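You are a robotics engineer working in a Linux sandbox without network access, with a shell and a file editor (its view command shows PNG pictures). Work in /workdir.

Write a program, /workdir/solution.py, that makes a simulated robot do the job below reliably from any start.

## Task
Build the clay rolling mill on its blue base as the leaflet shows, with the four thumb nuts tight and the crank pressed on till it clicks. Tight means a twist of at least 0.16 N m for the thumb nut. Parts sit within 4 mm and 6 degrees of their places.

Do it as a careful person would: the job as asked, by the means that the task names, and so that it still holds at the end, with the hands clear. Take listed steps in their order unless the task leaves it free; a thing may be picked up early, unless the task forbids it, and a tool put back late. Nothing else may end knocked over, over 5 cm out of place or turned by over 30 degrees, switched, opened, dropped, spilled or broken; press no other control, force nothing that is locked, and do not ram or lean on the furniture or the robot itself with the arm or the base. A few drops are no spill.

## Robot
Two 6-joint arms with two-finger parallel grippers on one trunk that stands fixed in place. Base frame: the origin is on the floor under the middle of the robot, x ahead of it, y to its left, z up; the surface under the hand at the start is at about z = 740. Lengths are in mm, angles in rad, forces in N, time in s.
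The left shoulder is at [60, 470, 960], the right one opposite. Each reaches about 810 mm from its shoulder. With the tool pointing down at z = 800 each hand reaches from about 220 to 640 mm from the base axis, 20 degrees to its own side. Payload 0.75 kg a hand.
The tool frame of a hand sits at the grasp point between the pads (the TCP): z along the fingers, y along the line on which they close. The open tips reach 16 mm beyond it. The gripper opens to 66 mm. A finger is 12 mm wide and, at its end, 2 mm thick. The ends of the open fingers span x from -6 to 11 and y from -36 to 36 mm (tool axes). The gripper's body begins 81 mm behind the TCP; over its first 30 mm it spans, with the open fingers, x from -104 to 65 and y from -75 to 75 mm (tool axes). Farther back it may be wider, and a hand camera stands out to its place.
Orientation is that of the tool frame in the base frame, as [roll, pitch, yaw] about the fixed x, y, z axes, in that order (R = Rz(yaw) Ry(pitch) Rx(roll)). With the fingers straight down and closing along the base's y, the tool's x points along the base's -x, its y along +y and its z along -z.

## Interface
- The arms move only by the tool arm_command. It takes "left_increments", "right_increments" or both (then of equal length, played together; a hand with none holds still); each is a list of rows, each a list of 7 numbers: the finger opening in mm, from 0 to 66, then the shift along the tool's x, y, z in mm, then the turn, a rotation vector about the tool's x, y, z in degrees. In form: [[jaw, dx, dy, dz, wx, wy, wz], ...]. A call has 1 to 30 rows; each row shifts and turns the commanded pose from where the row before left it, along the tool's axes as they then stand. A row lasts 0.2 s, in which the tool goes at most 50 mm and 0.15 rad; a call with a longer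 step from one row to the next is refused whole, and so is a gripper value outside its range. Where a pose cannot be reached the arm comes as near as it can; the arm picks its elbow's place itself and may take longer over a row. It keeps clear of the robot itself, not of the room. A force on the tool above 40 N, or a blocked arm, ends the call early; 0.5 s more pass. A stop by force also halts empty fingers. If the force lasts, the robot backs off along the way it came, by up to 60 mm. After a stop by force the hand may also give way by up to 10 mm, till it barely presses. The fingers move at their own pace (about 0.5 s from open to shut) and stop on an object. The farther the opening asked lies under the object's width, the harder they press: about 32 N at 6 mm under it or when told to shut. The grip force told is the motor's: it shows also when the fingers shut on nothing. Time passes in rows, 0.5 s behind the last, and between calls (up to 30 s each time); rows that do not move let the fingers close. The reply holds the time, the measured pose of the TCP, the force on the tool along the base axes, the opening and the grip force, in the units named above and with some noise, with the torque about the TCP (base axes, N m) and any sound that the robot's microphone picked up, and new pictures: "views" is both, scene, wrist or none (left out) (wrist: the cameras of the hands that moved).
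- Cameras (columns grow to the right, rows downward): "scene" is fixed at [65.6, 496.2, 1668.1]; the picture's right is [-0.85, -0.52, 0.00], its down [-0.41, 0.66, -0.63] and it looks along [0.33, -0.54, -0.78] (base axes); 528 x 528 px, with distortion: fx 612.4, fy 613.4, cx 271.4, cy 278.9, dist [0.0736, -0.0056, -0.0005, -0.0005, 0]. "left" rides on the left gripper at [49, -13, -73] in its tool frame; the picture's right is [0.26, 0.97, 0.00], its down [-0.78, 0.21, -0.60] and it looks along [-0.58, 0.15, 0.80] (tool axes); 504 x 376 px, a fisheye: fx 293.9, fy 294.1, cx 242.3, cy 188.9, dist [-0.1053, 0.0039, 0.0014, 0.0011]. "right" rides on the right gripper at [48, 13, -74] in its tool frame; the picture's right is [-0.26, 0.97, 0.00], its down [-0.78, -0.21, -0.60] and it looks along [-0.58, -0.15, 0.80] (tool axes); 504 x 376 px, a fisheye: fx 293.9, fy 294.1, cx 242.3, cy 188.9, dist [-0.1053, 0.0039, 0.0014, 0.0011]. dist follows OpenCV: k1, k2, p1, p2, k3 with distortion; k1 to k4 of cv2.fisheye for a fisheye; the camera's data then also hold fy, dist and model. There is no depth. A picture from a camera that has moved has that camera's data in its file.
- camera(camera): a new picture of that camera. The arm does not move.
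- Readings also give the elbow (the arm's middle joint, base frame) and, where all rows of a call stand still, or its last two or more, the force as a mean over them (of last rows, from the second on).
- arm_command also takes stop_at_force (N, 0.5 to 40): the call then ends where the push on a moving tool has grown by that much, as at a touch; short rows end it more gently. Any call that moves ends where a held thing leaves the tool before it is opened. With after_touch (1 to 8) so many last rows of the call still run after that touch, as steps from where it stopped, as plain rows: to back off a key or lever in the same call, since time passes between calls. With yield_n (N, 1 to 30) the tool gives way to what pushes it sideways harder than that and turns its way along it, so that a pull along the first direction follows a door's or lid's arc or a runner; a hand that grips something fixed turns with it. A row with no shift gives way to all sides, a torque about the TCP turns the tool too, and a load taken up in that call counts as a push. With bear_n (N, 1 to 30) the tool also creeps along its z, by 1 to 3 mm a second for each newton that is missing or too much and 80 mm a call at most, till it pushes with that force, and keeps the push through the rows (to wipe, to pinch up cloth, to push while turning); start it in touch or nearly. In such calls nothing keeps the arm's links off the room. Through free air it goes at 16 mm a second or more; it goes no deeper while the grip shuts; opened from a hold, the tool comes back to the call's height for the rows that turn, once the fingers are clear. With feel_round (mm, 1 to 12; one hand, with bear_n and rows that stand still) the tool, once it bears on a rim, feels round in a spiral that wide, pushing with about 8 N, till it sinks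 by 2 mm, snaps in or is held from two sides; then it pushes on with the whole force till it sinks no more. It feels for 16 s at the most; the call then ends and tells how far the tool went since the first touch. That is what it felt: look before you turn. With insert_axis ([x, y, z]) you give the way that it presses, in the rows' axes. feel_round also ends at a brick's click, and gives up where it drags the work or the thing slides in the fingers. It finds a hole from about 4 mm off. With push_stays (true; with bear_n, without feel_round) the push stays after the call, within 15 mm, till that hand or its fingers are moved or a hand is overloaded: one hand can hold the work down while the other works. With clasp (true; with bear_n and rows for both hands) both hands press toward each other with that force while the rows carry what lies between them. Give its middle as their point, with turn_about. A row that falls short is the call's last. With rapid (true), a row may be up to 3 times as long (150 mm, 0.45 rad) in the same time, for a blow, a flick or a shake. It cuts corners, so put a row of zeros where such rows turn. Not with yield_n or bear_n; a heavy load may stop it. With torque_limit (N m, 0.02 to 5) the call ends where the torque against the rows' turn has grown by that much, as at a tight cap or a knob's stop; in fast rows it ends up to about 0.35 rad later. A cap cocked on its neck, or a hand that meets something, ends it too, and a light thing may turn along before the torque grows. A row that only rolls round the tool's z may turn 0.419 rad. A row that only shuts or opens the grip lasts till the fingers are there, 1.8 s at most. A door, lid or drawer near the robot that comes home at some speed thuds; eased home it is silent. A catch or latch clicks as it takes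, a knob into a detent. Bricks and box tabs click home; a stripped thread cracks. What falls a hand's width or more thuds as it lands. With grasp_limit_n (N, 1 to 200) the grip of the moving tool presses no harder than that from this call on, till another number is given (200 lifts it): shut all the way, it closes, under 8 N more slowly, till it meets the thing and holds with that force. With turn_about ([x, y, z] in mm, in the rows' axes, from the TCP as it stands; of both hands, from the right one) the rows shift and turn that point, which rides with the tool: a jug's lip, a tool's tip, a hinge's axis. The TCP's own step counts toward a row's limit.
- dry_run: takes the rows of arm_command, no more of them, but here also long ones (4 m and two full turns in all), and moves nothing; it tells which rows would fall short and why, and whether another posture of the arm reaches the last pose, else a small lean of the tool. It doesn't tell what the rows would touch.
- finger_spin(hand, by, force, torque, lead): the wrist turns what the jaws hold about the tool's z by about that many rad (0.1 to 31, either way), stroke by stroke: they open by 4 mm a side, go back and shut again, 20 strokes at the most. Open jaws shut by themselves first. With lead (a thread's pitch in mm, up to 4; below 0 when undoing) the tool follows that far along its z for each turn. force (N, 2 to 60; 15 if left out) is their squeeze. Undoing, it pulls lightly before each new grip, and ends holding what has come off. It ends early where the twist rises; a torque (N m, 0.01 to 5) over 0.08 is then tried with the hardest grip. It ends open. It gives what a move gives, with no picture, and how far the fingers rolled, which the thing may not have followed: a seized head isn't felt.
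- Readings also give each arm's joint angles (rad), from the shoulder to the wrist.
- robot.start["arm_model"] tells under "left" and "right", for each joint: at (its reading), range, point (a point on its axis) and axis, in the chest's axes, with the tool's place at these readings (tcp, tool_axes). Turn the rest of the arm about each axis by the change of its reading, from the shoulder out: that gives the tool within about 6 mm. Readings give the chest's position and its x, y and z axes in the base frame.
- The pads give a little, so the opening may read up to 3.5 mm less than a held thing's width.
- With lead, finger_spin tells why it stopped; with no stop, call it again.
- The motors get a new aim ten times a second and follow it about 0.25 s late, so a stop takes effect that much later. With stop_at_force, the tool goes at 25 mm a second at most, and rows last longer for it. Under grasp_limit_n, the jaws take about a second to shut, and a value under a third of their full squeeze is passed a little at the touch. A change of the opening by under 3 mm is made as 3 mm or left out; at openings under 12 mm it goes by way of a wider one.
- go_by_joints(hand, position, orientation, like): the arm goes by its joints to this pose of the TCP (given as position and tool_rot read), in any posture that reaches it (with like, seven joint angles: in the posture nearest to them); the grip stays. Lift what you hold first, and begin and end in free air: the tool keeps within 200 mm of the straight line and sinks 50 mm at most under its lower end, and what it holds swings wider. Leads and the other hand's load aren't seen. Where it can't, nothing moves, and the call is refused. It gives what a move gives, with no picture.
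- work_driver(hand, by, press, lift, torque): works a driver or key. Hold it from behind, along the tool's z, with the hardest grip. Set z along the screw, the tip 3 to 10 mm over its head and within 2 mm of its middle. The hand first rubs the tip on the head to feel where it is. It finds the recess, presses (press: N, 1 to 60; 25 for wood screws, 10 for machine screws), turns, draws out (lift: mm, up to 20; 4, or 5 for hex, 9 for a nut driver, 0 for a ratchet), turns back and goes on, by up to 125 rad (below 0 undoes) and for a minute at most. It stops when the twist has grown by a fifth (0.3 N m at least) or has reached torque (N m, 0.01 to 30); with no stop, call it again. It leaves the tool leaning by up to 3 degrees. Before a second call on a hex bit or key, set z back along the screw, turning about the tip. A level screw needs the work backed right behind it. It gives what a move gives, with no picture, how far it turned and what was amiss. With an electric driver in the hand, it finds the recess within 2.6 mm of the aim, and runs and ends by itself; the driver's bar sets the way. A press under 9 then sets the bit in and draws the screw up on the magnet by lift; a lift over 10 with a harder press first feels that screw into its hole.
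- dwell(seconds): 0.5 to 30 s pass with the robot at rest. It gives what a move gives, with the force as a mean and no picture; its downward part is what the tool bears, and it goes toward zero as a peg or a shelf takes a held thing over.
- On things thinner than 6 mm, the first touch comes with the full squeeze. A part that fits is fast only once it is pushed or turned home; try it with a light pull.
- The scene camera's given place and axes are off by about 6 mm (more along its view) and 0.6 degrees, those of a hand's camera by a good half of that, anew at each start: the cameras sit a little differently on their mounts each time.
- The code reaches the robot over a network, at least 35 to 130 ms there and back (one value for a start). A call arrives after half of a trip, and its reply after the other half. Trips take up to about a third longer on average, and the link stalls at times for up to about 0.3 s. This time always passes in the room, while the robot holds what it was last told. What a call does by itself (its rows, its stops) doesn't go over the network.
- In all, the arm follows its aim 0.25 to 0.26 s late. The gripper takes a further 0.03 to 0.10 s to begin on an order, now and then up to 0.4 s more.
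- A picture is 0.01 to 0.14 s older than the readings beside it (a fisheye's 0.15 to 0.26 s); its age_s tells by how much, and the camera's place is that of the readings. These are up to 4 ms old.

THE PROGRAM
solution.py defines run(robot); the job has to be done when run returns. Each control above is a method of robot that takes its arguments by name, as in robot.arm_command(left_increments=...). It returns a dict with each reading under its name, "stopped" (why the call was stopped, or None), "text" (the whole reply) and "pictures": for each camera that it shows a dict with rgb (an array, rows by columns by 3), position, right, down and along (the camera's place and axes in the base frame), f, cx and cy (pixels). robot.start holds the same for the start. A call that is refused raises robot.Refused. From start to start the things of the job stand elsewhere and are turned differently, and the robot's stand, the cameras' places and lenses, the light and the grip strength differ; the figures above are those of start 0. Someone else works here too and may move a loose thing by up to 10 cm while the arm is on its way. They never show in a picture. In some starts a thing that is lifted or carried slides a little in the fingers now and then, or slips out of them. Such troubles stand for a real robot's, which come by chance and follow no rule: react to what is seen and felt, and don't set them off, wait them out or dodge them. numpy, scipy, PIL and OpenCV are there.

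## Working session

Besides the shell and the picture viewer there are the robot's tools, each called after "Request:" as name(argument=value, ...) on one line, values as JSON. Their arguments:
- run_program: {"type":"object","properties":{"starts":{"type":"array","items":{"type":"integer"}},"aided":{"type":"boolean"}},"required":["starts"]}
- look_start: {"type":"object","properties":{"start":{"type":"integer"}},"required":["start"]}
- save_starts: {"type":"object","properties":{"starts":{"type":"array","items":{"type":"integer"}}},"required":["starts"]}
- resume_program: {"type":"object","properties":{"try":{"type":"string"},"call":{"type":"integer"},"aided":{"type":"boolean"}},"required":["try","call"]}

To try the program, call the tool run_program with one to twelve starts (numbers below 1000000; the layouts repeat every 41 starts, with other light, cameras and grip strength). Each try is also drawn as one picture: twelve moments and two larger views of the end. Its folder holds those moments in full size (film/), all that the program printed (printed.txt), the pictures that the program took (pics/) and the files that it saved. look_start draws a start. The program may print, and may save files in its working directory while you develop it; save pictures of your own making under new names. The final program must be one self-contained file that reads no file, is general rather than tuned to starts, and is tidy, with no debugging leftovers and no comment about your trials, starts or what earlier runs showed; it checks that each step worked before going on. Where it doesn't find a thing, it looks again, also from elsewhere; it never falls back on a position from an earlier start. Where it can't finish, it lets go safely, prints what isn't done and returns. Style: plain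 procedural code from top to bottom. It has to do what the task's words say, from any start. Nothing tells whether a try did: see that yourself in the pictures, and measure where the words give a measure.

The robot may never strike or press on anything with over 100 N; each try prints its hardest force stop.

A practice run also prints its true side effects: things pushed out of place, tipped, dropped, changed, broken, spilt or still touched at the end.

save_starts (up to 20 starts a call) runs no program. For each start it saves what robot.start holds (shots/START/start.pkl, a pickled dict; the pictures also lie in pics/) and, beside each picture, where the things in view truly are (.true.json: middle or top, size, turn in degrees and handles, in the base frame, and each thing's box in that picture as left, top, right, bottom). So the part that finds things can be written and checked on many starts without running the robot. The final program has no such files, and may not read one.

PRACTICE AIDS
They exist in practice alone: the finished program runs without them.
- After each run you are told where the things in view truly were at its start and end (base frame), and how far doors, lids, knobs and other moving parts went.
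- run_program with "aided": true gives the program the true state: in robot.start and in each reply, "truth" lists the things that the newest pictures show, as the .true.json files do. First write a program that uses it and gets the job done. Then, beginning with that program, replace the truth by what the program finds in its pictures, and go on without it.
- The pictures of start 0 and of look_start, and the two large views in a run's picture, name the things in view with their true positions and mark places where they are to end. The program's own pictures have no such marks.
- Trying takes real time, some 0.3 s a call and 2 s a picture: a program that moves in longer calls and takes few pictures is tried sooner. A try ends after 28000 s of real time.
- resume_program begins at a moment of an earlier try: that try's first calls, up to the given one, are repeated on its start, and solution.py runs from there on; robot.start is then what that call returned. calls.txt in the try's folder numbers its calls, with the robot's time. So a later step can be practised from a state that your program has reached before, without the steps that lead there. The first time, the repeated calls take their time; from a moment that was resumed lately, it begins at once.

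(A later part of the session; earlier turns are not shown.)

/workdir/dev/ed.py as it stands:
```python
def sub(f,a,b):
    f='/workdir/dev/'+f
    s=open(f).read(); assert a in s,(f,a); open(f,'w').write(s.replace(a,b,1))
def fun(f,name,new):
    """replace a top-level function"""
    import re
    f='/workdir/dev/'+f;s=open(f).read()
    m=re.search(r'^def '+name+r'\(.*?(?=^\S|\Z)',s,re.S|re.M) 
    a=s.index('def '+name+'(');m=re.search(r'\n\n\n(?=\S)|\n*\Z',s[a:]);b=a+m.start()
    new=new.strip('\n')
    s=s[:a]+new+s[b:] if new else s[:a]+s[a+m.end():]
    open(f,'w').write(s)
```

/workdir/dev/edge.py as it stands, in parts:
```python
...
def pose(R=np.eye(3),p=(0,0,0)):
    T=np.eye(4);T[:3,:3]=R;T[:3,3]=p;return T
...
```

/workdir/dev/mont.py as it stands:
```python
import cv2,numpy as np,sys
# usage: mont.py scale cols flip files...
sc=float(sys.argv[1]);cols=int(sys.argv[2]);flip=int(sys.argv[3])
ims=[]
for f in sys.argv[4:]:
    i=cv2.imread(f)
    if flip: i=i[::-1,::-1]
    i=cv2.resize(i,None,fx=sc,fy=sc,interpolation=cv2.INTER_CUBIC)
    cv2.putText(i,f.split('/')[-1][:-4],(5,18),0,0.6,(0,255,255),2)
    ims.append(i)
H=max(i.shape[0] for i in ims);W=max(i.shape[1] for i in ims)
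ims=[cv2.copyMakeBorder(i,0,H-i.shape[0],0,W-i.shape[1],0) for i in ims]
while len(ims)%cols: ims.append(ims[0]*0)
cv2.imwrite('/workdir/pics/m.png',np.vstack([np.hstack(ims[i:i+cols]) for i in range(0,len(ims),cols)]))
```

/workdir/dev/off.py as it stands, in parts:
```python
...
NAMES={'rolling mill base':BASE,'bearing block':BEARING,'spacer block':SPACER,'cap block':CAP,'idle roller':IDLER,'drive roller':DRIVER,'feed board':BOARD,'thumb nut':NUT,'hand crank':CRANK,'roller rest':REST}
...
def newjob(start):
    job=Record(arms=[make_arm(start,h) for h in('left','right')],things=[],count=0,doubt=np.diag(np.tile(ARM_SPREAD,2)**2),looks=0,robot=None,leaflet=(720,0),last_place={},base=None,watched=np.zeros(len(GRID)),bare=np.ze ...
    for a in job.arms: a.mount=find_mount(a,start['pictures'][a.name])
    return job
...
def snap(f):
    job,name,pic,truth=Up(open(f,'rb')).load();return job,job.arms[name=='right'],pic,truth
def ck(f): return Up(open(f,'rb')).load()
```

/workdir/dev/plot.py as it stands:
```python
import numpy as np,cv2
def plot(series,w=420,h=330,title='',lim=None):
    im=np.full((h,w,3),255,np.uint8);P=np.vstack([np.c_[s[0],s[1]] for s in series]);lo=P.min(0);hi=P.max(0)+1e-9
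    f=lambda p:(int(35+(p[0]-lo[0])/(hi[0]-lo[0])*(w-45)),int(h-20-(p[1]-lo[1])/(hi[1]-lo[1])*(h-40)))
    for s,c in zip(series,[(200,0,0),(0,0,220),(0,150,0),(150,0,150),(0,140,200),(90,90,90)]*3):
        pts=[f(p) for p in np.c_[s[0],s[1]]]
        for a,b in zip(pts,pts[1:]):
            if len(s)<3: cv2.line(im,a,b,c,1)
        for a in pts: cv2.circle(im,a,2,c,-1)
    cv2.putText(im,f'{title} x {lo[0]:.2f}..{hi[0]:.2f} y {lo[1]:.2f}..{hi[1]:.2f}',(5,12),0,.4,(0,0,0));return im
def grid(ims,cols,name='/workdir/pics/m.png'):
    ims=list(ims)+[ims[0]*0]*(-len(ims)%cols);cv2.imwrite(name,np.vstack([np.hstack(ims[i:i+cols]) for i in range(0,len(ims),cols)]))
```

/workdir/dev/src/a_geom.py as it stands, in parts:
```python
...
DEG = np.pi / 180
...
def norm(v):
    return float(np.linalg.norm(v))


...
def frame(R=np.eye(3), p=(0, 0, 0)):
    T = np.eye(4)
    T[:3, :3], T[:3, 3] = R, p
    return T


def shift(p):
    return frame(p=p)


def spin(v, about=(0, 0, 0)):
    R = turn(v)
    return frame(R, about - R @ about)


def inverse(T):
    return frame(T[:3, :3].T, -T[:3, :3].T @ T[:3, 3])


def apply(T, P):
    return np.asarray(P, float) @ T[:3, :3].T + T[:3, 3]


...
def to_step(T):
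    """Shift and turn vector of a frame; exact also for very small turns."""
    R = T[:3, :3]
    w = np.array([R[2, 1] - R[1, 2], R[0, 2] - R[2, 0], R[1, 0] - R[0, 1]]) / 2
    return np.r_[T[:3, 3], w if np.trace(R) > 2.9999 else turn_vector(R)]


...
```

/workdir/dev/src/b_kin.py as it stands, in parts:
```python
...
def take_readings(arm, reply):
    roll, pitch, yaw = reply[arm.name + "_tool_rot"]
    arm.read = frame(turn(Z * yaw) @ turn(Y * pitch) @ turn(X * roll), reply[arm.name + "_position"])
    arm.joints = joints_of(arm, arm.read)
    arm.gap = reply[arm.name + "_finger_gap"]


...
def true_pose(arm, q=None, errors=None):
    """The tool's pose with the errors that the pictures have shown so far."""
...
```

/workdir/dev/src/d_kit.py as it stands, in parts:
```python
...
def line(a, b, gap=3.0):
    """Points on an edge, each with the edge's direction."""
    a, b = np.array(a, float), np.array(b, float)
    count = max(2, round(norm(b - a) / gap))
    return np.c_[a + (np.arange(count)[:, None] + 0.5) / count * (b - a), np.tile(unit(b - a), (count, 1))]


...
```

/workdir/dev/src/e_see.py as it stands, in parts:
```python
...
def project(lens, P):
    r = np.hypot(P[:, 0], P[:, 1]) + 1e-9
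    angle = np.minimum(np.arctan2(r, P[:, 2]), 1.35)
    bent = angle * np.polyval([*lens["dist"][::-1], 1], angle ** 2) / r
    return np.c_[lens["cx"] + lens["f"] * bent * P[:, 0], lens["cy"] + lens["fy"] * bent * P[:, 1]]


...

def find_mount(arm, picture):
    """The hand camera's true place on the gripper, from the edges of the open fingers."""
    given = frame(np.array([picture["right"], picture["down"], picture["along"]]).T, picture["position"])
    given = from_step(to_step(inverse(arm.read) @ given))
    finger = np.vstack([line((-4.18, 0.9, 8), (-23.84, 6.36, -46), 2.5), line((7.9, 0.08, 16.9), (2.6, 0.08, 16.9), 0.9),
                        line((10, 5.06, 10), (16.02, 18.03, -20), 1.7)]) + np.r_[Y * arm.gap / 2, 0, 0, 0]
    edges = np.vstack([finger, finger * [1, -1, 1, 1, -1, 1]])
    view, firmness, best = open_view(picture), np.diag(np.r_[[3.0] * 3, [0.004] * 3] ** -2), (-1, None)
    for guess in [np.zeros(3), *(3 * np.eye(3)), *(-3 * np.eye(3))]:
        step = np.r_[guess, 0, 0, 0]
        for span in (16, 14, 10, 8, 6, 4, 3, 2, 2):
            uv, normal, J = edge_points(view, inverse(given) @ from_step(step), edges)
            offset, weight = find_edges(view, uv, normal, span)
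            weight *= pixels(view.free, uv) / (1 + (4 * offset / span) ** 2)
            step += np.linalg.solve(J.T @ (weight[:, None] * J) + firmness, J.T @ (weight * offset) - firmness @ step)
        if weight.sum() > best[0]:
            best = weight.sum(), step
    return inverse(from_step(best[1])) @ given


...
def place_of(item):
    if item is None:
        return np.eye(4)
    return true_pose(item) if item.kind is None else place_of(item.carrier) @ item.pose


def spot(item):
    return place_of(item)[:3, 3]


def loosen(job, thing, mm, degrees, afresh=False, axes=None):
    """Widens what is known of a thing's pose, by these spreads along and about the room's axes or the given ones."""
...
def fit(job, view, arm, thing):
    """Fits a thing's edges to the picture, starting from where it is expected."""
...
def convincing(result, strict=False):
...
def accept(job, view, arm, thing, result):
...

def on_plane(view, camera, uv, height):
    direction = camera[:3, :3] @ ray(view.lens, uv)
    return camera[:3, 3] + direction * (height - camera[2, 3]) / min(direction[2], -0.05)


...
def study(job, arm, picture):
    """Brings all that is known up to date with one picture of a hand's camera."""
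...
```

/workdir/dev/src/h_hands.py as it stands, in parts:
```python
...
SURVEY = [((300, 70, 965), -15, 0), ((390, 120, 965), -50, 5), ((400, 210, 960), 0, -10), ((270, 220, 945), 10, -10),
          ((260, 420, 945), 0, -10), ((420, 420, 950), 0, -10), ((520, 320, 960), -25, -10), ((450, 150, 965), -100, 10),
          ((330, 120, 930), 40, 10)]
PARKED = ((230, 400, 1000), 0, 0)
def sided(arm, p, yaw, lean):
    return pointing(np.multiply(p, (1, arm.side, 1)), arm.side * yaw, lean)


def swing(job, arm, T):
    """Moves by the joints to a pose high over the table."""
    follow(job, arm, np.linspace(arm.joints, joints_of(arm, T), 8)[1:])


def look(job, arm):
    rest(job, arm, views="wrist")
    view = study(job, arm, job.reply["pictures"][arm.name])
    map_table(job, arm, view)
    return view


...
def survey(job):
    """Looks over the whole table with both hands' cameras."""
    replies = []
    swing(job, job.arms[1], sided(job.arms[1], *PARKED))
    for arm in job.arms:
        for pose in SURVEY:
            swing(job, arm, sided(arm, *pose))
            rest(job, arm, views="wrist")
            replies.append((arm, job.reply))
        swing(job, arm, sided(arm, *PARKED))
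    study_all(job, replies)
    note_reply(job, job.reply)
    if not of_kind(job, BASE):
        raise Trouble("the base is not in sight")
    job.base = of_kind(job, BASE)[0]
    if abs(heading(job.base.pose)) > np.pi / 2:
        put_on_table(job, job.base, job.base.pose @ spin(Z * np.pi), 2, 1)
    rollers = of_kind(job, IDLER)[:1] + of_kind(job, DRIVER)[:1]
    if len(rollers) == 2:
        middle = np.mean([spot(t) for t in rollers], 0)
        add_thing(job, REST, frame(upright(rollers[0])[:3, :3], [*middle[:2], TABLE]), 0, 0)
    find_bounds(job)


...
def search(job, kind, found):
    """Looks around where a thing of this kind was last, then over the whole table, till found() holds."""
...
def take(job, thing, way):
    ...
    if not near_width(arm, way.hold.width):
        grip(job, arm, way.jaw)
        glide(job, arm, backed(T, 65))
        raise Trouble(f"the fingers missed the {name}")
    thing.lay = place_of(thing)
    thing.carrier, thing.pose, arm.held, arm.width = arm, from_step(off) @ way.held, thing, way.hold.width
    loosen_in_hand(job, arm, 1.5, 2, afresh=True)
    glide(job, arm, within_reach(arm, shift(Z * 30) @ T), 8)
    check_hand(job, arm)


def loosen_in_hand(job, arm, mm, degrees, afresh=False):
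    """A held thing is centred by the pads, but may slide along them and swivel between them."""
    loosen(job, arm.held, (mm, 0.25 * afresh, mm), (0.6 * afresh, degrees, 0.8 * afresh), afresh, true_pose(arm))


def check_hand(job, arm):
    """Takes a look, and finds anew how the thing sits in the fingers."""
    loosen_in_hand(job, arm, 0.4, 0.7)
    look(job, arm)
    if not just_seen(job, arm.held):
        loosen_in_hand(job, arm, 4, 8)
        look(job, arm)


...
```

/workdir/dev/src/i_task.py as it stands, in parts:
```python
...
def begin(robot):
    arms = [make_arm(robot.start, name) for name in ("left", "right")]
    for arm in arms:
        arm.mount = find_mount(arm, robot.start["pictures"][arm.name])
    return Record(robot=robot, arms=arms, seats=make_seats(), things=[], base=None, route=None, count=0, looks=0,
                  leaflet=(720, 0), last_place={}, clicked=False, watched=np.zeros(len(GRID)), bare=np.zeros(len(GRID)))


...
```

View /workdir/pics/m.png

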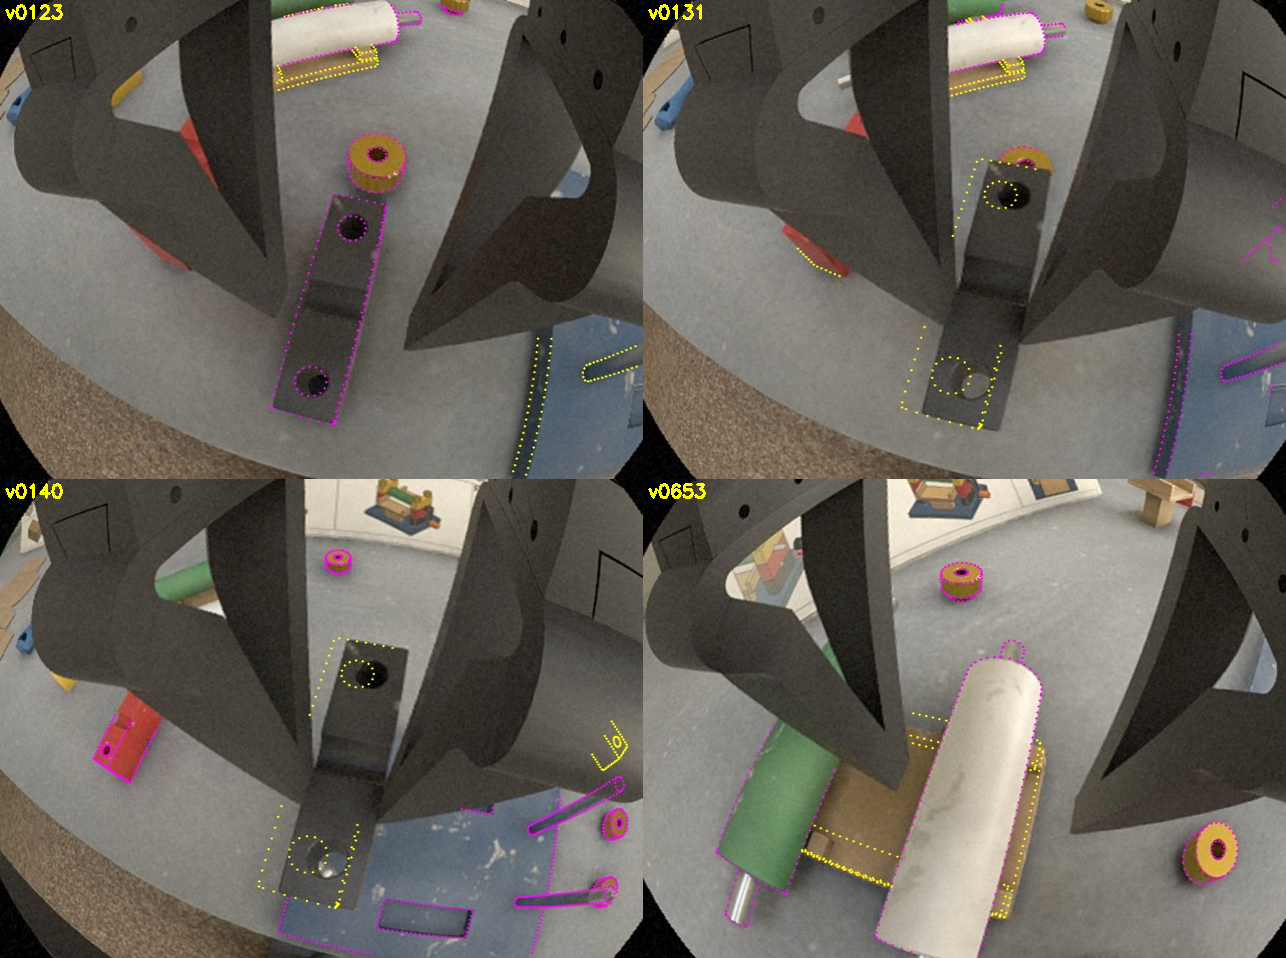

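```bash
cd /workdir && ls runs/035_start10/pics | head -8; cat runs/035_start10/pics/$(ls runs/035_start10/pics | grep json | head -1); cat dev/t3.py | head -30; ls runs | tr '\n' ' '
```

```text
000_left.json
000_left.png
000_right.json
000_right.png
000_scene.json
000_scene.png
003_left.json
003_left.png
{"position": [288.9, 89.7, 1122.9], "right": [-0.2558, 0.9666, 0.012], "down": [0.7812, 0.1993, 0.5916], "along": [0.5695, 0.1608, -0.8061], "f": 293.9, "cx": 242.3, "cy": 188.9, "fy": 294.1, "dist": [-0.1053, 0.0039, 0.0014, 0.0011], "model": "fisheye", "age_s": 0.248}from off import *
from plot import grid
rec=[];ims=[]
for d in sorted(glob.glob('/workdir/runs/'+sys.argv[1])):
    log=pickle.load(open(d+'/log.pkl','rb'));job=newjob(log[0]);t0=time.time();tr=alltruth(log)
    if len(tr)<10: tr=alltruth([dict(truth=json.load(open(f'/workdir/shots/{int(d.split("start")[1])%41}/pics/000_{c}.true.json'))) for c in('scene','left','right')])
    study_all(job,[(job.arms['right' in r['pictures']],r) for r in log[1:]])
    D=[];miss=[];used=set();print([(t.kind.name[:4],*spot(t)[:2].round(),t.seen) for t in job.things] if len(job.things)<10 else '',end='')
    pr=[(spot(t)[:2],T[:2,3]) for k,T in tr for t in job.things if t.kind is k and norm(spot(t)-T[:3,3])<35]
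    a,b=np.array(pr).transpose(1,0,2);ca,cb=a.mean(0),b.mean(0);an=np.angle((((a-ca)@[1,1j])*np.conj((b-cb)@[1,1j])).sum());G=shift([*ca,0])@spin(Z*an)@shift([*-cb,0]);tr=[(k,G@T) for k,T in tr];print((ca-cb).round(),end=' ')
    for k,T in tr:
        if k is REST: continue
        c=[t for t in job.things if t.kind is k and norm(apply(t.pose,k.middle)-apply(T,k.middle))<15]
        if not c: miss.append((k.name,T[:2,3].round()));continue
        t=c[0];used.add(t.number);dy=(heading(t.pose)-heading(T)+k.period/2)%k.period-k.period/2
        D.append([*(apply(t.pose,k.middle)-apply(T,k.middle)),dy/DEG*(k is not NUT),t.seen])
    D=np.array(D)
    print(d[-8:],round(time.time()-t0),'err',np.abs(D[:,:4]-np.median(D[:,:4],0)).max(0),'sd',np.sqrt(np.diag(job.doubt)[56:58]),'minseen',D[:,4].min(),'MISS',miss,'EXTRA',[(t.kind.name,spot(t)[:2].round(),t.seen) for t in job.things if t.number not in used],flush=True)
if len(sys.argv)>2: grid([ims[int(i)] for i in sys.argv[2:]],3)
002_start1 004_start4 005_start4 006_start4 007_start17 007_start4 007_start8 008_start4 009_start8 010_start20 011_start20 012_start20 013_start20 014_start1 014_start13 014_start2 014_start21 014_start3 014_start7 015_start0 015_start3 016_start0 016_start3 017_start3 018_start3 019_start3 020_start3 021_start3 022_start3 023_start3 024_start3 025_start3 026_start3 027_start3 028_start0 028_start1 028_start2 028_start4 029_start4 030_start4 031_start4 032_start1 032_start2 033_start1 033_start2 034_start2 035_start10 035_start11 035_start12 035_start5 035_start6 035_start7 035_start8 035_start9 
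```

```bash
cd /workdir/dev && cat > q9.py <<'EOF'
from off import *
import os
def load(d,name,upto=39):
    out=[]
    for f in sorted(glob.glob(f'{d}/pics/*_{name}.png')):
        if int(os.path.basename(f).split('_')[0])<=upto:
            p=json.load(open(f[:-4]+'.json'));p['rgb']=cv2.imread(f)[:,:,::-1];out.append(p)
    return out
ims=[]
for d in sorted(glob.glob('/workdir/runs/035*')+glob.glob('/workdir/runs/028*')):
    job=ck(d+'/ck_39.pkl');tr=pickle.load(open(d+'/trace.pkl','rb'))
    for arm in job.arms:
        P=load(d,arm.name)
        r=[t[3] for t in tr if t[2].get('views')=='wrist'][0 if arm.name=='left' else 9]
        take_readings(arm,r);pic=dict(P[1]);
        given=inverse(arm.read)@frame(np.array([pic["right"], pic["down"], pic["along"]]).T, pic["position"])
        res=[]
        for f in (np.mean,np.median):
            pic['rgb']=f([p['rgb'] for p in P],0)
            M=find_mount(arm,pic);res.append(M[:3,3]-given[:3,3])
        print(d[-8:],arm.name[0],len(P),arm.gap,'old',arm.mount[:3,3]-given[:3,3],'mean',res[0],'med',res[1],'abs',M[:3,3])
        if d.endswith('10'): cv2.imwrite(f'/workdir/pics/mean_{arm.name}.png',np.mean([p['rgb'] for p in P],0)[:,:,::-1])
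EOF
OMP_NUM_THREADS=1 python3 q9.py; python3 mont.py 1.2 2 1 ../pics/mean_left.png ../runs/035_start10/pics/000_left.png
```

```text
8_start0 l 10 66.1 old [-2.57 -0.4  -4.36] mean [-2.57 -0.4  -4.36] med [-2.57 -0.39 -4.37] abs [ 46.3  -13.86 -77.32]
8_start0 r 6 66.1 old [ 3.94  2.13 -1.13] mean [ 3.94  2.16 -1.12] med [ 3.95  2.17 -1.11] abs [ 52.66  15.95 -75.13]
8_start1 l 10 66.1 old [-4.18  1.5   3.2 ] mean [-4.24  1.49  3.18] med [-4.23  1.49  3.18] abs [ 44.65 -11.35 -70.09]
8_start1 r 6 66.1 old [ 2.29 -2.43 -4.6 ] mean [ 2.27 -2.37 -4.55] med [ 2.27 -2.35 -4.55] abs [ 49.97  10.23 -78.6 ]
8_start2 l 10 65.9 old [-0.9   0.62 -2.62] mean [-0.9   0.73 -2.67] med [-0.9   0.73 -2.66] abs [ 47.24 -11.89 -76.18]
8_start2 r 6 65.9 old [-1.19  0.17  2.81] mean [-1.2   0.17  2.78] med [-1.19  0.17  2.78] abs [ 47.76  12.53 -71.39]
8_start4 l 10 65.9 old [-0.65 -1.49 -4.11] mean [-0.63 -1.55 -4.12] med [-0.63 -1.56 -4.16] abs [ 47.65 -14.31 -77.77]
8_start4 r 6 65.9 old [-0.21 -0.3  -3.63] mean [-0.31 -0.29 -3.69] med [-0.3  -0.28 -3.7 ] abs [ 48.91  12.14 -77.95]
_start10 l 10 66.0 old [ -2.31   1.13 -11.83] mean [ -2.42   1.45 -11.02] med [ -2.46   1.47 -11.  ] abs [ 47.91 -12.03 -83.42]
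_start10 r 6 66.0 old [-0.22 -3.52  1.92] mean [-0.22 -3.51  1.91] med [-0.21 -3.52  1.88] abs [ 48.1    9.91 -72.21]
_start11 l 10 66.0 old [ 1.3  -2.26 -5.92] mean [ 1.35 -2.3  -5.87] med [ 1.34 -2.27 -5.91] abs [ 50.23 -15.03 -79.72]
_start11 r 6 66.0 old [-1.36  2.63  3.47] mean [-1.4   2.67  3.45] med [-1.38  2.64  3.44] abs [ 46.63  15.26 -70.44]
_start12 l 10 66.0 old [ 0.65 -2.75 -0.02] mean [ 0.68 -2.67  0.01] med [ 0.67 -2.68  0.01] abs [ 49.66 -15.96 -73.39]
_start12 r 6 66.0 old [-1.98 -3.83  2.16] mean [-2.01 -3.71  2.11] med [-2.01 -3.72  2.15] abs [ 45.88   9.66 -71.92]
5_start5 l 10 66.1 old [ 1.15  2.77 -3.04] mean [ 1.16  2.79 -3.03] med [ 1.17  2.8  -3.02] abs [ 49.79  -9.58 -76.44]
5_start5 r 6 66.1 old [-5.73 -2.05  0.13] mean [-5.72 -2.05  0.1 ] med [-5.71 -2.07  0.11] abs [ 44.01  10.21 -73.19]
5_start6 l 10 66.0 old [ 6.17 -1.26  0.73] mean [ 6.14 -1.31  0.67] med [ 6.14 -1.33  0.66] abs [ 55.08 -14.68 -72.99]
5_start6 r 6 66.0 old [-0.22 -0.92  3.  ] mean [-0.21 -0.89  2.97] med [-0.2  -0.9   2.98] abs [ 47.87  12.76 -71.14]
5_start7 l 10 65.9 old [ 6.99  1.12 -7.87] mean [ 7.04  1.04 -7.79] med [ 7.05  1.03 -7.78] abs [ 54.39 -11.26 -79.94]
5_start7 r 6 65.9 old [-4.51  0.88 -1.89] mean [-4.56  0.93 -1.92] med [-4.57  0.93 -1.93] abs [ 45.27  13.38 -75.63]
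5_start8 l 10 66.0 old [ 5.39 -2.5  -5.07] mean [ 5.42 -2.49 -5.07] med [ 5.43 -2.48 -5.08] abs [ 53.36 -15.21 -78.39]
5_start8 r 6 66.0 old [-5.4  -0.11  4.09] mean [-5.37 -0.04  4.17] med [-5.37 -0.05  4.17] abs [ 44.23  12.61 -69.71]
5_start9 l 10 65.9 old [2.53 2.99 2.27] mean [2.59 2.91 2.35] med [2.58 2.9  2.34] abs [ 50.48  -9.66 -71.15]
5_start9 r 6 65.9 old [-4.15 -0.17  3.41] mean [-4.14 -0.2   3.48] med [-4.13 -0.2   3.49] abs [ 45.39  12.13 -70.57][ WARN:0@2.311] global loadsave.cpp:1063 imwrite_ Unsupported depth image for selected encoder is fallbacked to CV_8U.
```

View /workdir/pics/m.png

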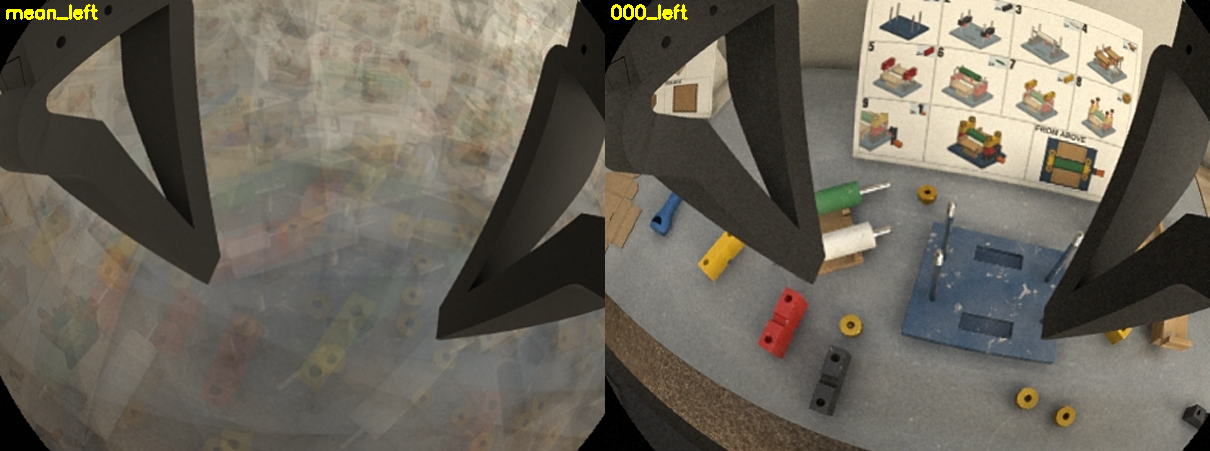

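```bash
cd /workdir/dev && cat > q10.py <<'EOF'
from off import *
import os
exec(open('q9.py').read().split('ims=[]')[0].split('import os')[1])
def fedges(arm):
    finger = np.vstack([line((-4.18, 0.9, 8), (-23.84, 6.36, -46), 2.5), line((7.9, 0.08, 16.9), (2.6, 0.08, 16.9), 0.9),
                        line((10, 5.06, 10), (16.02, 18.03, -20), 1.7)]) + np.r_[Y * arm.gap / 2, 0, 0, 0]
    return np.vstack([finger, finger * [1, -1, 1, 1, -1, 1]])
out=[]
for d,n in (('035_start10',0),('035_start7',0),('035_start12',0),('035_start5',1)):
    d='/workdir/runs/'+d;job=ck(d+'/ck_39.pkl');arm=job.arms[n];P=load(d,arm.name)
    im=cv2.resize(np.mean([p['rgb'] for p in P],0)[:,:,::-1],None,fx=1.6,fy=1.6);im=(255*(im/255)**.6).astype(np.uint8)
    for q in project(P[0],apply(inverse(arm.mount),fedges(arm)[:,:3])): cv2.circle(im,tuple(np.round(((q+.5)*1.6-.5)*4).astype(int)),5,(255,0,255),-1,cv2.LINE_AA,2)
    out.append(im[::-1,::-1][:500])
cv2.imwrite('/workdir/pics/m.png',np.vstack([np.hstack(out[:2]),np.hstack(out[2:])]))
EOF
OMP_NUM_THREADS=1 python3 q10.py
```

```text
(no output)
```

View /workdir/pics/m.png

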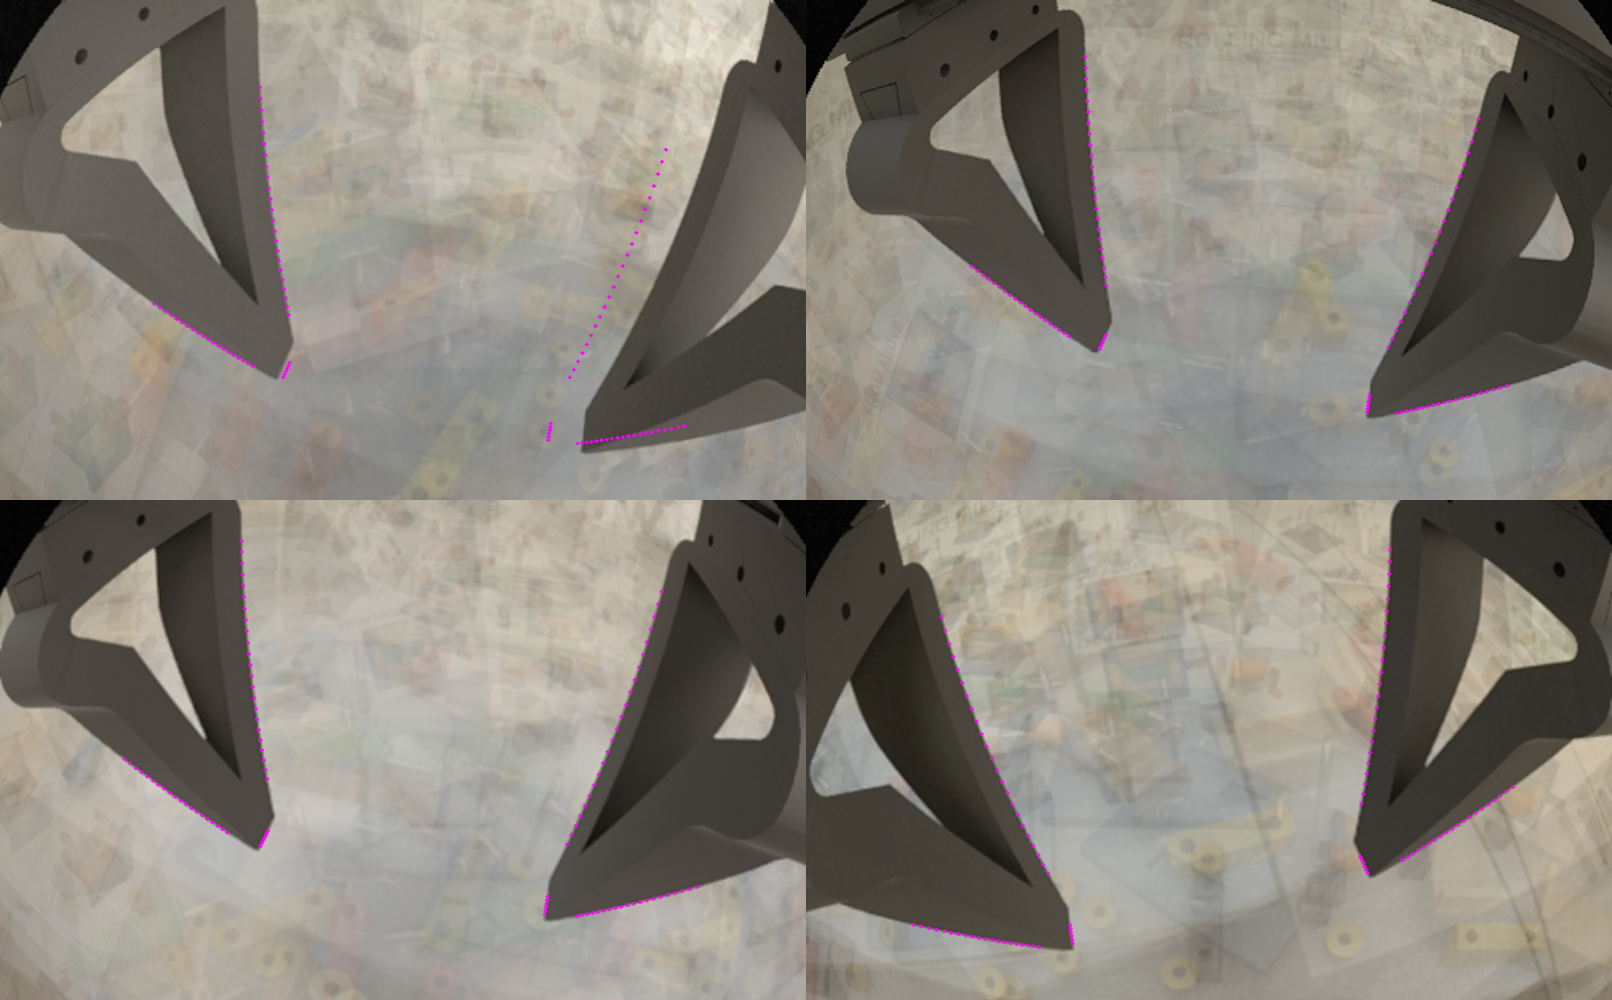

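```bash
cd /workdir && cat > /tmp/e.py <<'EOF'
exec(open('/workdir/dev/ed.py').read())
sub('src/e_see.py','''def find_mount(arm, picture):
    """The hand camera's true place on the gripper, from the edges of the open fingers."""
''','''def find_mount(arm, pictures):
    """The hand camera's true place on the gripper, from the edges of the open fingers in the mean of its pictures."""
    picture = {**pictures[-1], "rgb": np.mean([p["rgb"] for p in pictures], 0)}
''')
sub('src/e_see.py','''    for guess in [np.zeros(3), *(3 * np.eye(3)), *(-3 * np.eye(3))]:
        step = np.r_[guess, 0, 0, 0]
''','''    for guess in product((-4.0, 0, 4), (-4, 0, 4), range(-15, 16, 5)):
        step = np.r_[given[:3, :3] @ guess, 0, 0, 0]
''')
sub('src/h_hands.py','''        swing(job, arm, sided(arm, *PARKED))
    study_all''','''        arm.mount = find_mount(arm, [reply["pictures"][arm.name] for _, reply in replies[-len(SURVEY):]])
        swing(job, arm, sided(arm, *PARKED))
    study_all''')
sub('src/i_task.py','''    for arm in arms:
        arm.mount = find_mount(arm, robot.start["pictures"][arm.name])
''','')
EOF
python3 /tmp/e.py; cd dev; sed -i "s/a.mount=find_mount(a,start\['pictures'\]\[a.name\])/a.mount=find_mount(a,[start['pictures'][a.name]])/" off.py
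cat > q9b.py <<'EOF'
from off import *
import os
exec(open('q9.py').read().split('ims=[]')[0].split('import os')[1])
for d in sorted(glob.glob('/workdir/runs/035*')+glob.glob('/workdir/runs/028*')):
    job=ck(d+'/ck_39.pkl');tr=pickle.load(open(d+'/trace.pkl','rb'))
    for arm in job.arms:
        P=load(d,arm.name)
        r=[t[3] for t in tr if t[2].get('views')=='wrist'][0 if arm.name=='left' else 9]
        take_readings(arm,r);pic=dict(P[1]);t0=time.time()
        given=inverse(arm.read)@frame(np.array([pic["right"], pic["down"], pic["along"]]).T, pic["position"])
        M=find_mount(arm,P[2:]+[pic])
        print(d[-8:],arm.name[0],'old',to_step(inverse(given)@arm.mount)[:3],'new',to_step(inverse(given)@M)/[1,1,1,DEG,DEG,DEG],round(time.time()-t0,1))
EOF
OMP_NUM_THREADS=1 python3 q9b.py
```

```text
8_start0 l old [-1.04  4.51 -2.08] new [-1.05  4.51 -2.09 -0.06  0.09  0.36] 0.4
8_start0 r old [ 1.04 -2.83 -3.51] new [ 1.08 -2.84 -3.5  -0.01  0.04 -0.14] 0.3
8_start1 l old [0.39 1.63 5.21] new [0.37 1.68 5.23 0.05 0.01 0.36] 0.4
8_start1 r old [-2.94  1.48 -4.63] new [-2.87  1.45 -4.6   0.07 -0.09  0.09] 0.4
8_start2 l old [ 0.37  2.39 -1.49] new [ 0.49  2.44 -1.52 -0.26  0.1   0.34] 0.4
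8_start2 r old [ 0.47 -0.78  2.91] new [ 0.48 -0.76  2.89 -0.1  -0.13  0.  ] 0.3
8_start4 l old [-1.61  2.65 -3.15] new [-1.68  2.62 -3.19 -0.07 -0.02 -0.17] 0.4
8_start4 r old [-0.24  2.38 -2.74] new [-0.2   2.5  -2.73  0.07  0.23 -0.03] 0.4
_start10 l old [ 0.51  9.09 -7.99] new [ 3.56  6.18  6.14 -0.03  0.23 -0.26] 0.4
_start10 r old [-3.35 -0.24  2.2 ] new [-3.32 -0.25  2.19 -0.11 -0.06  0.11] 0.4
_start11 l old [-1.85  2.05 -5.85] new [-1.88  1.97 -5.84 -0.07  0.2   0.  ] 0.4
_start11 r old [ 2.89 -1.55  3.17] new [ 2.93 -1.51  3.17 -0.04 -0.03  0.1 ] 0.4
_start12 l old [-2.49 -1.06 -0.81] new [-2.41 -1.09 -0.78  0.1  -0.1   0.02] 0.4
_start12 r old [-3.19  1.03  3.46] new [-3.07  1.06  3.41  0.09 -0.27 -0.11] 0.3
5_start5 l old [ 2.97  1.49 -2.68] new [ 3.    1.48 -2.68 -0.14  0.13 -0.03] 0.3
5_start5 r old [-0.52  4.79  3.72] new [-0.52  4.79  3.69 -0.1  -0.04  0.1 ] 0.3
5_start6 l old [ 0.36 -5.48 -3.17] new [ 0.3  -5.43 -3.21  0.06 -0.1  -0.34] 0.4
5_start6 r old [-0.84 -1.44  2.67] new [-0.8  -1.43  2.63  0.03 -0.02  0.28] 0.4
5_start7 l old [  2.87  -0.48 -10.17] new [  2.81  -0.58 -10.15  -0.01   0.12  -0.17] 0.3
5_start7 r old [2.   4.44 0.95] new [ 2.06  4.5   0.94 -0.02 -0.14 -0.34] 0.4
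5_start8 l old [-1.04 -1.68 -7.56] new [-1.02 -1.72 -7.57  0.02  0.05  0.07] 0.4
5_start8 r old [1.29 1.76 6.41] new [ 1.35  1.68  6.45 -0.04 -0.01  0.29] 0.3
5_start9 l old [ 3.55 -2.69  0.82] new [ 3.48 -2.81  0.85  0.01  0.12  0.15] 0.3
5_start9 r old [0.9  1.22 5.15] new [ 0.86  1.18  5.21 -0.09  0.08  0.05] 0.3
```

```bash
cd /workdir && sed -i 's/product((-4.0, 0, 4), (-4, 0, 4), range(-15, 16, 5))/product(range(-6, 7, 4), range(-6, 7, 4), range(-15, 16, 5))/' dev/src/e_see.py; cat > dev/q11.py <<'EOF'
import re,glob,sys,numpy as np
for d in sorted(glob.glob('/workdir/runs/'+sys.argv[1])):
    last=None;name=''
    for l in open(d+'/out.txt'):
        if re.search(r'\] +take ',l): last=None;name=l.split('take ')[1][:14]
        m=re.search(r'HELD (UNSEEN)? \[(.*)\]',l)
        if m:
            v=np.array(m.group(2).split(),float)
            if last is not None and np.linalg.norm(v-last)>1.5 or m.group(1): print(d[-8:],l[:6],name,m.group(1) or '',v-last if last is not None else '')
            last=v
EOF
python3 dev/q11.py '0[23][85]_start[0-9]'; python3 dev/q11.py '035_start1[12]'; sed -n 310,322p runs/035_start10/out.txt | cut -c1-160; sed -n 50,75p runs/035_start7/out.txt | cut -c1-160
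```

```text
8_start4 [ 323] feed board#73@ UNSEEN [0. 0. 0.]
8_start4 [ 324] feed board#73@  [-5.   0.  10.4]
5_start6 [ 271] feed board#81@  [-1.5  0.  -0.1]
5_start6 [ 884] crank#127@[ 50 UNSEEN 
5_start6 [ 885] crank#127@[ 50  [4.4 0.  1.4]
5_start7 [ 283] feed board#124  [-2.8 -0.2 -0.8]
5_start8 [ 462] cap#141@[ 344.  [0.6 0.1 2. ]
[ 634]       settle [-0.4 -0.4  0.2] [0.1 0.1 0.1] F [15.5 22.   0.5]
[ 635]       look r gap19.4 bas99:1.0/0.9/s1.5 bea155:1.0/1.0/s0.3 HELD  [-5.6  0.  30.2]
[ 635]       settle [0.1 0.1 0.4] [0.2 0.1 0.3] F [15.  23.5 -0.1]
[ 636]       feed [337.2 -44.6 883.2] miss [-0.2  0.1  3.2] [ 0.1 -0.2  0.3] F [3.3 5.7 5.4]
[ 636]       lower_part right seat:bearing block[  0.  -66.2  16. ] 96.0
[ 637]         feed [337.1 -44.5 853.2] miss [-0.1  0.7  2.7] [-0.1 -0.  -0.1] F [3.5 5.6 5.2]
[ 638]         feed [337.1 -44.5 823.2] miss [-0.5  0.5  2.2] [-0.   0.1  0.2] F [3.5 5.8 5.1]
[ 641]         feed [337.1 -44.5 793.2] miss [-1.1  0.2 -5.2] [-0.3  0.1  0.3] F [-16.3 -23.7  20.9]
[ 644]           !! arm_command stopped: stopped in row 1 (right hand): the force on the tool passed its limit at 40 N (the reading | stops so far: 1, the harde
[ 644]         feed [337.1 -44.5 791.2] miss [-0.7 -0.  -7.3] [-0.3  0.   0.4] F [-1.4 -0.1 -1.2]
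[ 645]         grip r 25 gap 25.3 force 0.1
[ 648]       look r gap25.3 bas99:1.0/0.9/s1.3 thu114:1.0/0.9/s0.6 bea102:1.0/1.0/s0.6 bea155:1.0/0.9/s0.6
[ 648]   SEATED bearing block seen True [ 0.3  0.1  0.1  0.   0.  -0.1]
[  93]       settle [-0.9  0.5  0.7] [-0.  -0.   0.1] F [16.1 -9.6 -8.8]
[  96]       settle [ 0.  -0.   0.3] [-0.4 -0.3  0.2] F [-14.7   6.6   5.4]
[  97]       grip l 0 gap 24.4 force 30.0
[  99]       look l gap24.4 fee124:1.0/0.9/s2.5 thu181:1.0/1.0/s1.5 HELD  [11.8 -0.1 18.2]
[  99]     set_down left [ 280. -160.  740.]
[ 101]       look l gap24.4 bea129:0.8/0.9/s1.5 thu181:1.0/1.0/s0.8 HELD  [12.  -0.2 17.8]
[ 102]       settle [-0.4  0.  -3.2] [0.1 0.3 0.1] F [-5.5 20.9  4.4]
[ 105]       feed [ 279.2 -158.5  761.4] miss [-0.6  1.4 -1.4] [0.7 0.4 0.1] F [ 1.5 -7.1  5.2]
[ 106]       grip l 35 gap 35.5 force 0.1
[ 108]       look l gap35.5 bea129:0.9/0.9/s1.1 thu181:1.0/1.0/s2.1
[ 108] CHECKPOINT bring_base_near clock 202 real 195
[ 108] bring_base_near
[ 108]   CHECKPOINT draw_base clock 202 real 200
[ 108]   draw_base [[468.1 155.5 740. ] [335. -20. 740.]]
[ 110]     look l gap26.3 bas123:1.0/0.9/s1.3 thu132:1.0/1.0/s2.1
[ 111]     settle [ 0.1 -0.9  0. ] [ 0.2  0.  -0.5] F [-10.    3.5   5.6]
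[ 112]     settle [-0.6 -0.5  0.3] [ 0.2  0.1 -0.4] F [-8.9  5.5  6.4]
[ 114]     look r gap25.5 bas123:0.9/0.9/s1.9
[ 117]     settle [ 0.2 -0.6 -0.2] [-0.2  0.2  0.1] F [-0.2  0.2 -8.1]
[ 120]     settle [ 0.3 -0.3  1.3] [ 0.5 -0.1  0. ] F [ 1.1  1.6 -6.2]
[ 121]     grip l 0 gap 7.4 force 29.6
[ 122]     grip r 0 gap 7.8 force 30.2
[ 123]     !! arm_command stopped: stopped in row 4 (right hand): the force on the tool passed its limit at 40 N (the reading | stops so far: 1, the hardest at 
[ 124]     !! arm_command stopped: stopped in row 4 (right hand): the force on the tool passed its limit at 40 N (the reading | stops so far: 2, the hardest at 
[ 131]     grip l 26 gap 25.5 force 0.0
[ 132]     grip r 26 gap 25.5 force 0.2
```

```bash
cd /workdir && cat > /tmp/e.py <<'EOF'
exec(open('/workdir/dev/ed.py').read())
sub('src/e_see.py','def on_plane(','''def refit(job, view, arm, thing, guesses, mm, degrees, axes=None):
    """Unless the picture plainly bears out a thing's pose, tries these others, with that spread, and keeps the best."""
    def merit(result):
        return result.support + 0.3 * min(result.share, 0.9) + min(result.shown, 0.3) if convincing(result) else 0

    best = max([merit(result) + 0.08 for other, result in view.fits if other is thing] + [1.2]), thing.pose, None
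    if best[0] > 1.5:
        return
    before = job.doubt.copy()
    loosen(job, thing, mm, degrees, axes=axes)
    for thing.pose in guesses:
        result = fit(job, view, arm, thing)
        if merit(result) > best[0]:
            best = merit(result), thing.pose, result
    _, thing.pose, result = best
    if result is None:
        job.doubt = before
    else:
        accept(job, view, arm, thing, result)


def on_plane(''')
fun('src/h_hands.py','check_hand','''
def check_hand(job, arm):
    """Takes a look, and finds anew how the thing sits in the fingers."""
    loosen_in_hand(job, arm, 0.4, 0.7)
    view = look(job, arm)
    slips = [shift((x, 0, z)) @ spin(Y * a * DEG, 12 * Z) for x, z, a in product((0, -6, 6), (0, -6, 6), (0, -12, 12))]
    refit(job, view, arm, arm.held, [S @ arm.held.pose for S in slips], (2.5, 0.2, 2.5), (0.5, 5, 0.5), true_pose(arm))
''')
EOF
python3 /tmp/e.py; cat > dev/q12.py <<'EOF'
# held-part refit on logged snapshots
from off import *
import re
for d in sorted(glob.glob('/workdir/runs/'+sys.argv[1])):
    n=tried=0;t0=time.time()
    for l in open(d+'/out.txt'):
        if 'HELD' in l:
            job,arm,pic,truth=snap(f'{d}/s{int(l[1:5]):04d}.pkl')
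            view=study(job,arm,pic);p=arm.held.pose;r=[x for t,x in view.fits if t is arm.held];k=len(view.fits);t1=time.time()
            slips = [shift((x, 0, z)) @ spin(Y * a * DEG, 12 * Z) for x, z, a in product((0, -6, 6), (0, -6, 6), (0, -12, 12))]
            refit(job, view, arm, arm.held, [S @ arm.held.pose for S in slips], (2.5, 0.2, 2.5), (0.5, 5, 0.5), true_pose(arm))
            n+=1;tried+=time.time()-t1>.02
            if len(view.fits)>k or not r:
                x=view.fits[-1][1] if len(view.fits)>k else None
                tr=min((t for t in truth if NAMES.get(t['name']) is arm.held.kind),key=lambda t:norm(t['centre']-spot(arm.held)),default=None)
                f=lambda x:(round(x.support,2),round(x.share,2),round(x.shown,2)) if x else None
                print(d[-8:],l[:6],arm.held.kind.name,f(r[0] if r else None),'->',f(x),to_step(arm.held.pose@inverse(p))/[1,1,1,DEG,DEG,DEG],'err',tr and apply(true_pose(arm)@p,arm.held.kind.middle)-tr['centre'],tr and apply(place_of(arm.held),arm.held.kind.middle)-tr['centre'],flush=True)
    print(d,n,tried,round(time.time()-t0))
EOF
cd dev; export OMP_NUM_THREADS=1; (python3 q12.py '035_start[5678]' > /tmp/a.txt 2>&1 &  python3 q12.py '028_start[014]' > /tmp/b.txt 2>&1; wait); cat /tmp/a.txt /tmp/b.txt | sed 's/np.float64//g'
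```

```text
5_start5 [ 805] crank ((0.78), (0.97), (0.37)) -> ((0.91), (1.0), (0.37)) [-2.07  0.04  1.08  0.57  4.99  0.51] err [ 7.26  2.03 -0.71] [ 7.18  1.92 -1.96]
/workdir/runs/035_start5 53 3 17
5_start6 [ 884] crank None -> ((0.95), (1.0), (0.45)) [4.01 0.06 1.89 0.49 0.86 0.44] err [4.93 2.67 1.15] [0.66 0.91 0.25]
/workdir/runs/035_start6 56 3 18
5_start7 [ 153] bearing block ((0.8), (1.0), (0.65)) -> ((0.96), (1.0), (0.65)) [ 0.09 -0.03 -0.03  0.31 -0.01  0.01] err [-2.16  3.18  1.7 ] [-2.24  3.07  1.75]
/workdir/runs/035_start7 53 4 19
5_start8 [  58] thumb nut ((0.76), (1.0), (0.7)) -> ((0.95), (1.0), (0.7)) [-0.49  0.01  0.24  0.05  2.3  -0.03] err [ 3.03 -1.2   1.29] [ 3.12 -1.18  1.29]
5_start8 [ 564] thumb nut ((0.8), (0.94), (0.64)) -> ((0.93), (0.94), (0.64)) [ 0.07 -0.06 -0.3  -0.04  0.66  0.01] err [ 0.25 -0.43  1.84] [ 0.12 -0.31  2.14]
5_start8 [ 775] crank ((0.85), (0.87), (0.39)) -> ((0.95), (0.87), (0.4)) [ 3.18  0.1  -1.87  0.18 -6.38 -0.26] err [-1.56 -0.63  1.8 ] [-3.34 -0.57  3.61]
/workdir/runs/035_start8 53 4 18
/workdir/runs/028_start0 57 0 17
8_start1 [ 238] bearing block ((0.7), (1.0), (0.58)) -> ((0.87), (1.0), (0.6)) [ 0.69 -0.25  0.54 -0.11  1.28  0.36] err [3.35 4.18 0.83] [3.66 3.56 0.1 ]
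8_start1 [ 240] bearing block ((0.76), (0.99), (0.6)) -> ((0.89), (0.99), (0.6)) [ 0.56 -0.07 -0.3  -0.21 -0.51  0.07] err [2.75 2.36 0.93] [2.23 2.34 0.82]
8_start1 [ 988] crank ((0.8), (0.97), (0.49)) -> ((0.95), (0.97), (0.46)) [ 0.3   0.09 -0.13  0.41 -1.41 -0.14] err [2.05 1.36 0.25] [2.15 1.37 0.31]
8_start1 [ 990] crank ((0.84), (0.86), (0.48)) -> ((0.93), (0.91), (0.5)) [-1.49 -0.11  2.21 -0.13  6.02  0.4 ] err [1.4  3.98 1.19] [ 1.64  3.95 -0.44]
8_start1 [ 996] crank ((0.82), (0.81), (0.49)) -> ((0.93), (0.82), (0.46)) [ 0.49  0.13 -0.71  0.02 -1.6  -0.33] err [1.42 4.59 1.52] [1.27 4.68 2.1 ]
8_start1 [1022] crank ((0.71), (0.98), (0.49)) -> ((0.93), (1.0), (0.5)) [-1.58 -0.06  2.41  0.34  5.61  0.53] err [2.16 0.85 0.9 ] [ 2.02  0.74 -0.92]
8_start1 [1043] crank ((0.82), (0.97), (0.45)) -> ((0.9), (1.0), (0.44)) [-1.64 -0.03  2.35  0.25  4.13  0.39] err [2.26 1.46 0.86] [ 2.39  1.38 -1.33]
8_start1 [1049] crank ((0.84), (0.88), (0.46)) -> ((0.95), (0.9), (0.44)) [-0.84 -0.03  1.09 -0.09  2.72  0.39] err [-0.06  2.36  0.67] [ 0.17  2.39 -0.31]
8_start1 [1106] crank ((0.78), (0.97), (0.44)) -> ((0.95), (0.97), (0.44)) [ 0.93  0.13 -0.64  0.15 -2.98 -0.04] err [1.99 1.51 1.  ] [2.02 1.64 1.61]
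8_start1 [1108] crank ((0.78), (0.87), (0.46)) -> ((0.9), (0.93), (0.45)) [-1.19 -0.08  1.46 -0.17  3.7   0.43] err [0.74 2.3  0.59] [ 1.08  2.3  -0.73]
8_start1 [1110] crank ((0.76), (0.88), (0.46)) -> ((0.9), (0.9), (0.45)) [-0.96 -0.03  1.12 -0.31  3.58  0.41] err [-0.07  2.14  0.63] [ 0.03  2.24 -0.41]
/workdir/runs/028_start1 66 13 23
8_start4 [  51] cap ((0.85), (1.0), (0.65)) -> ((1.0), (1.0), (0.65)) [-0.08 -0.06  0.2   0.43  0.04  0.03] err [7.78 1.46 1.11] [7.91 1.38 0.91]
8_start4 [ 323] feed board None -> ((0.98), (1.0), (0.83)) [-1.92  0.01  0.41 -0.24  6.74  0.42] err [ 5.81  4.08 -0.2 ] [ 5.67  2.54 -0.01]
8_start4 [ 324] feed board ((0.65), (1.0), (0.79)) -> ((0.98), (1.0), (0.83)) [-4.4  -0.01 -8.89 -0.21 11.69  0.35] err [ 5.83  7.94 -9.36] [5.75 2.66 0.31]
/workdir/runs/028_start4 68 8 21
```

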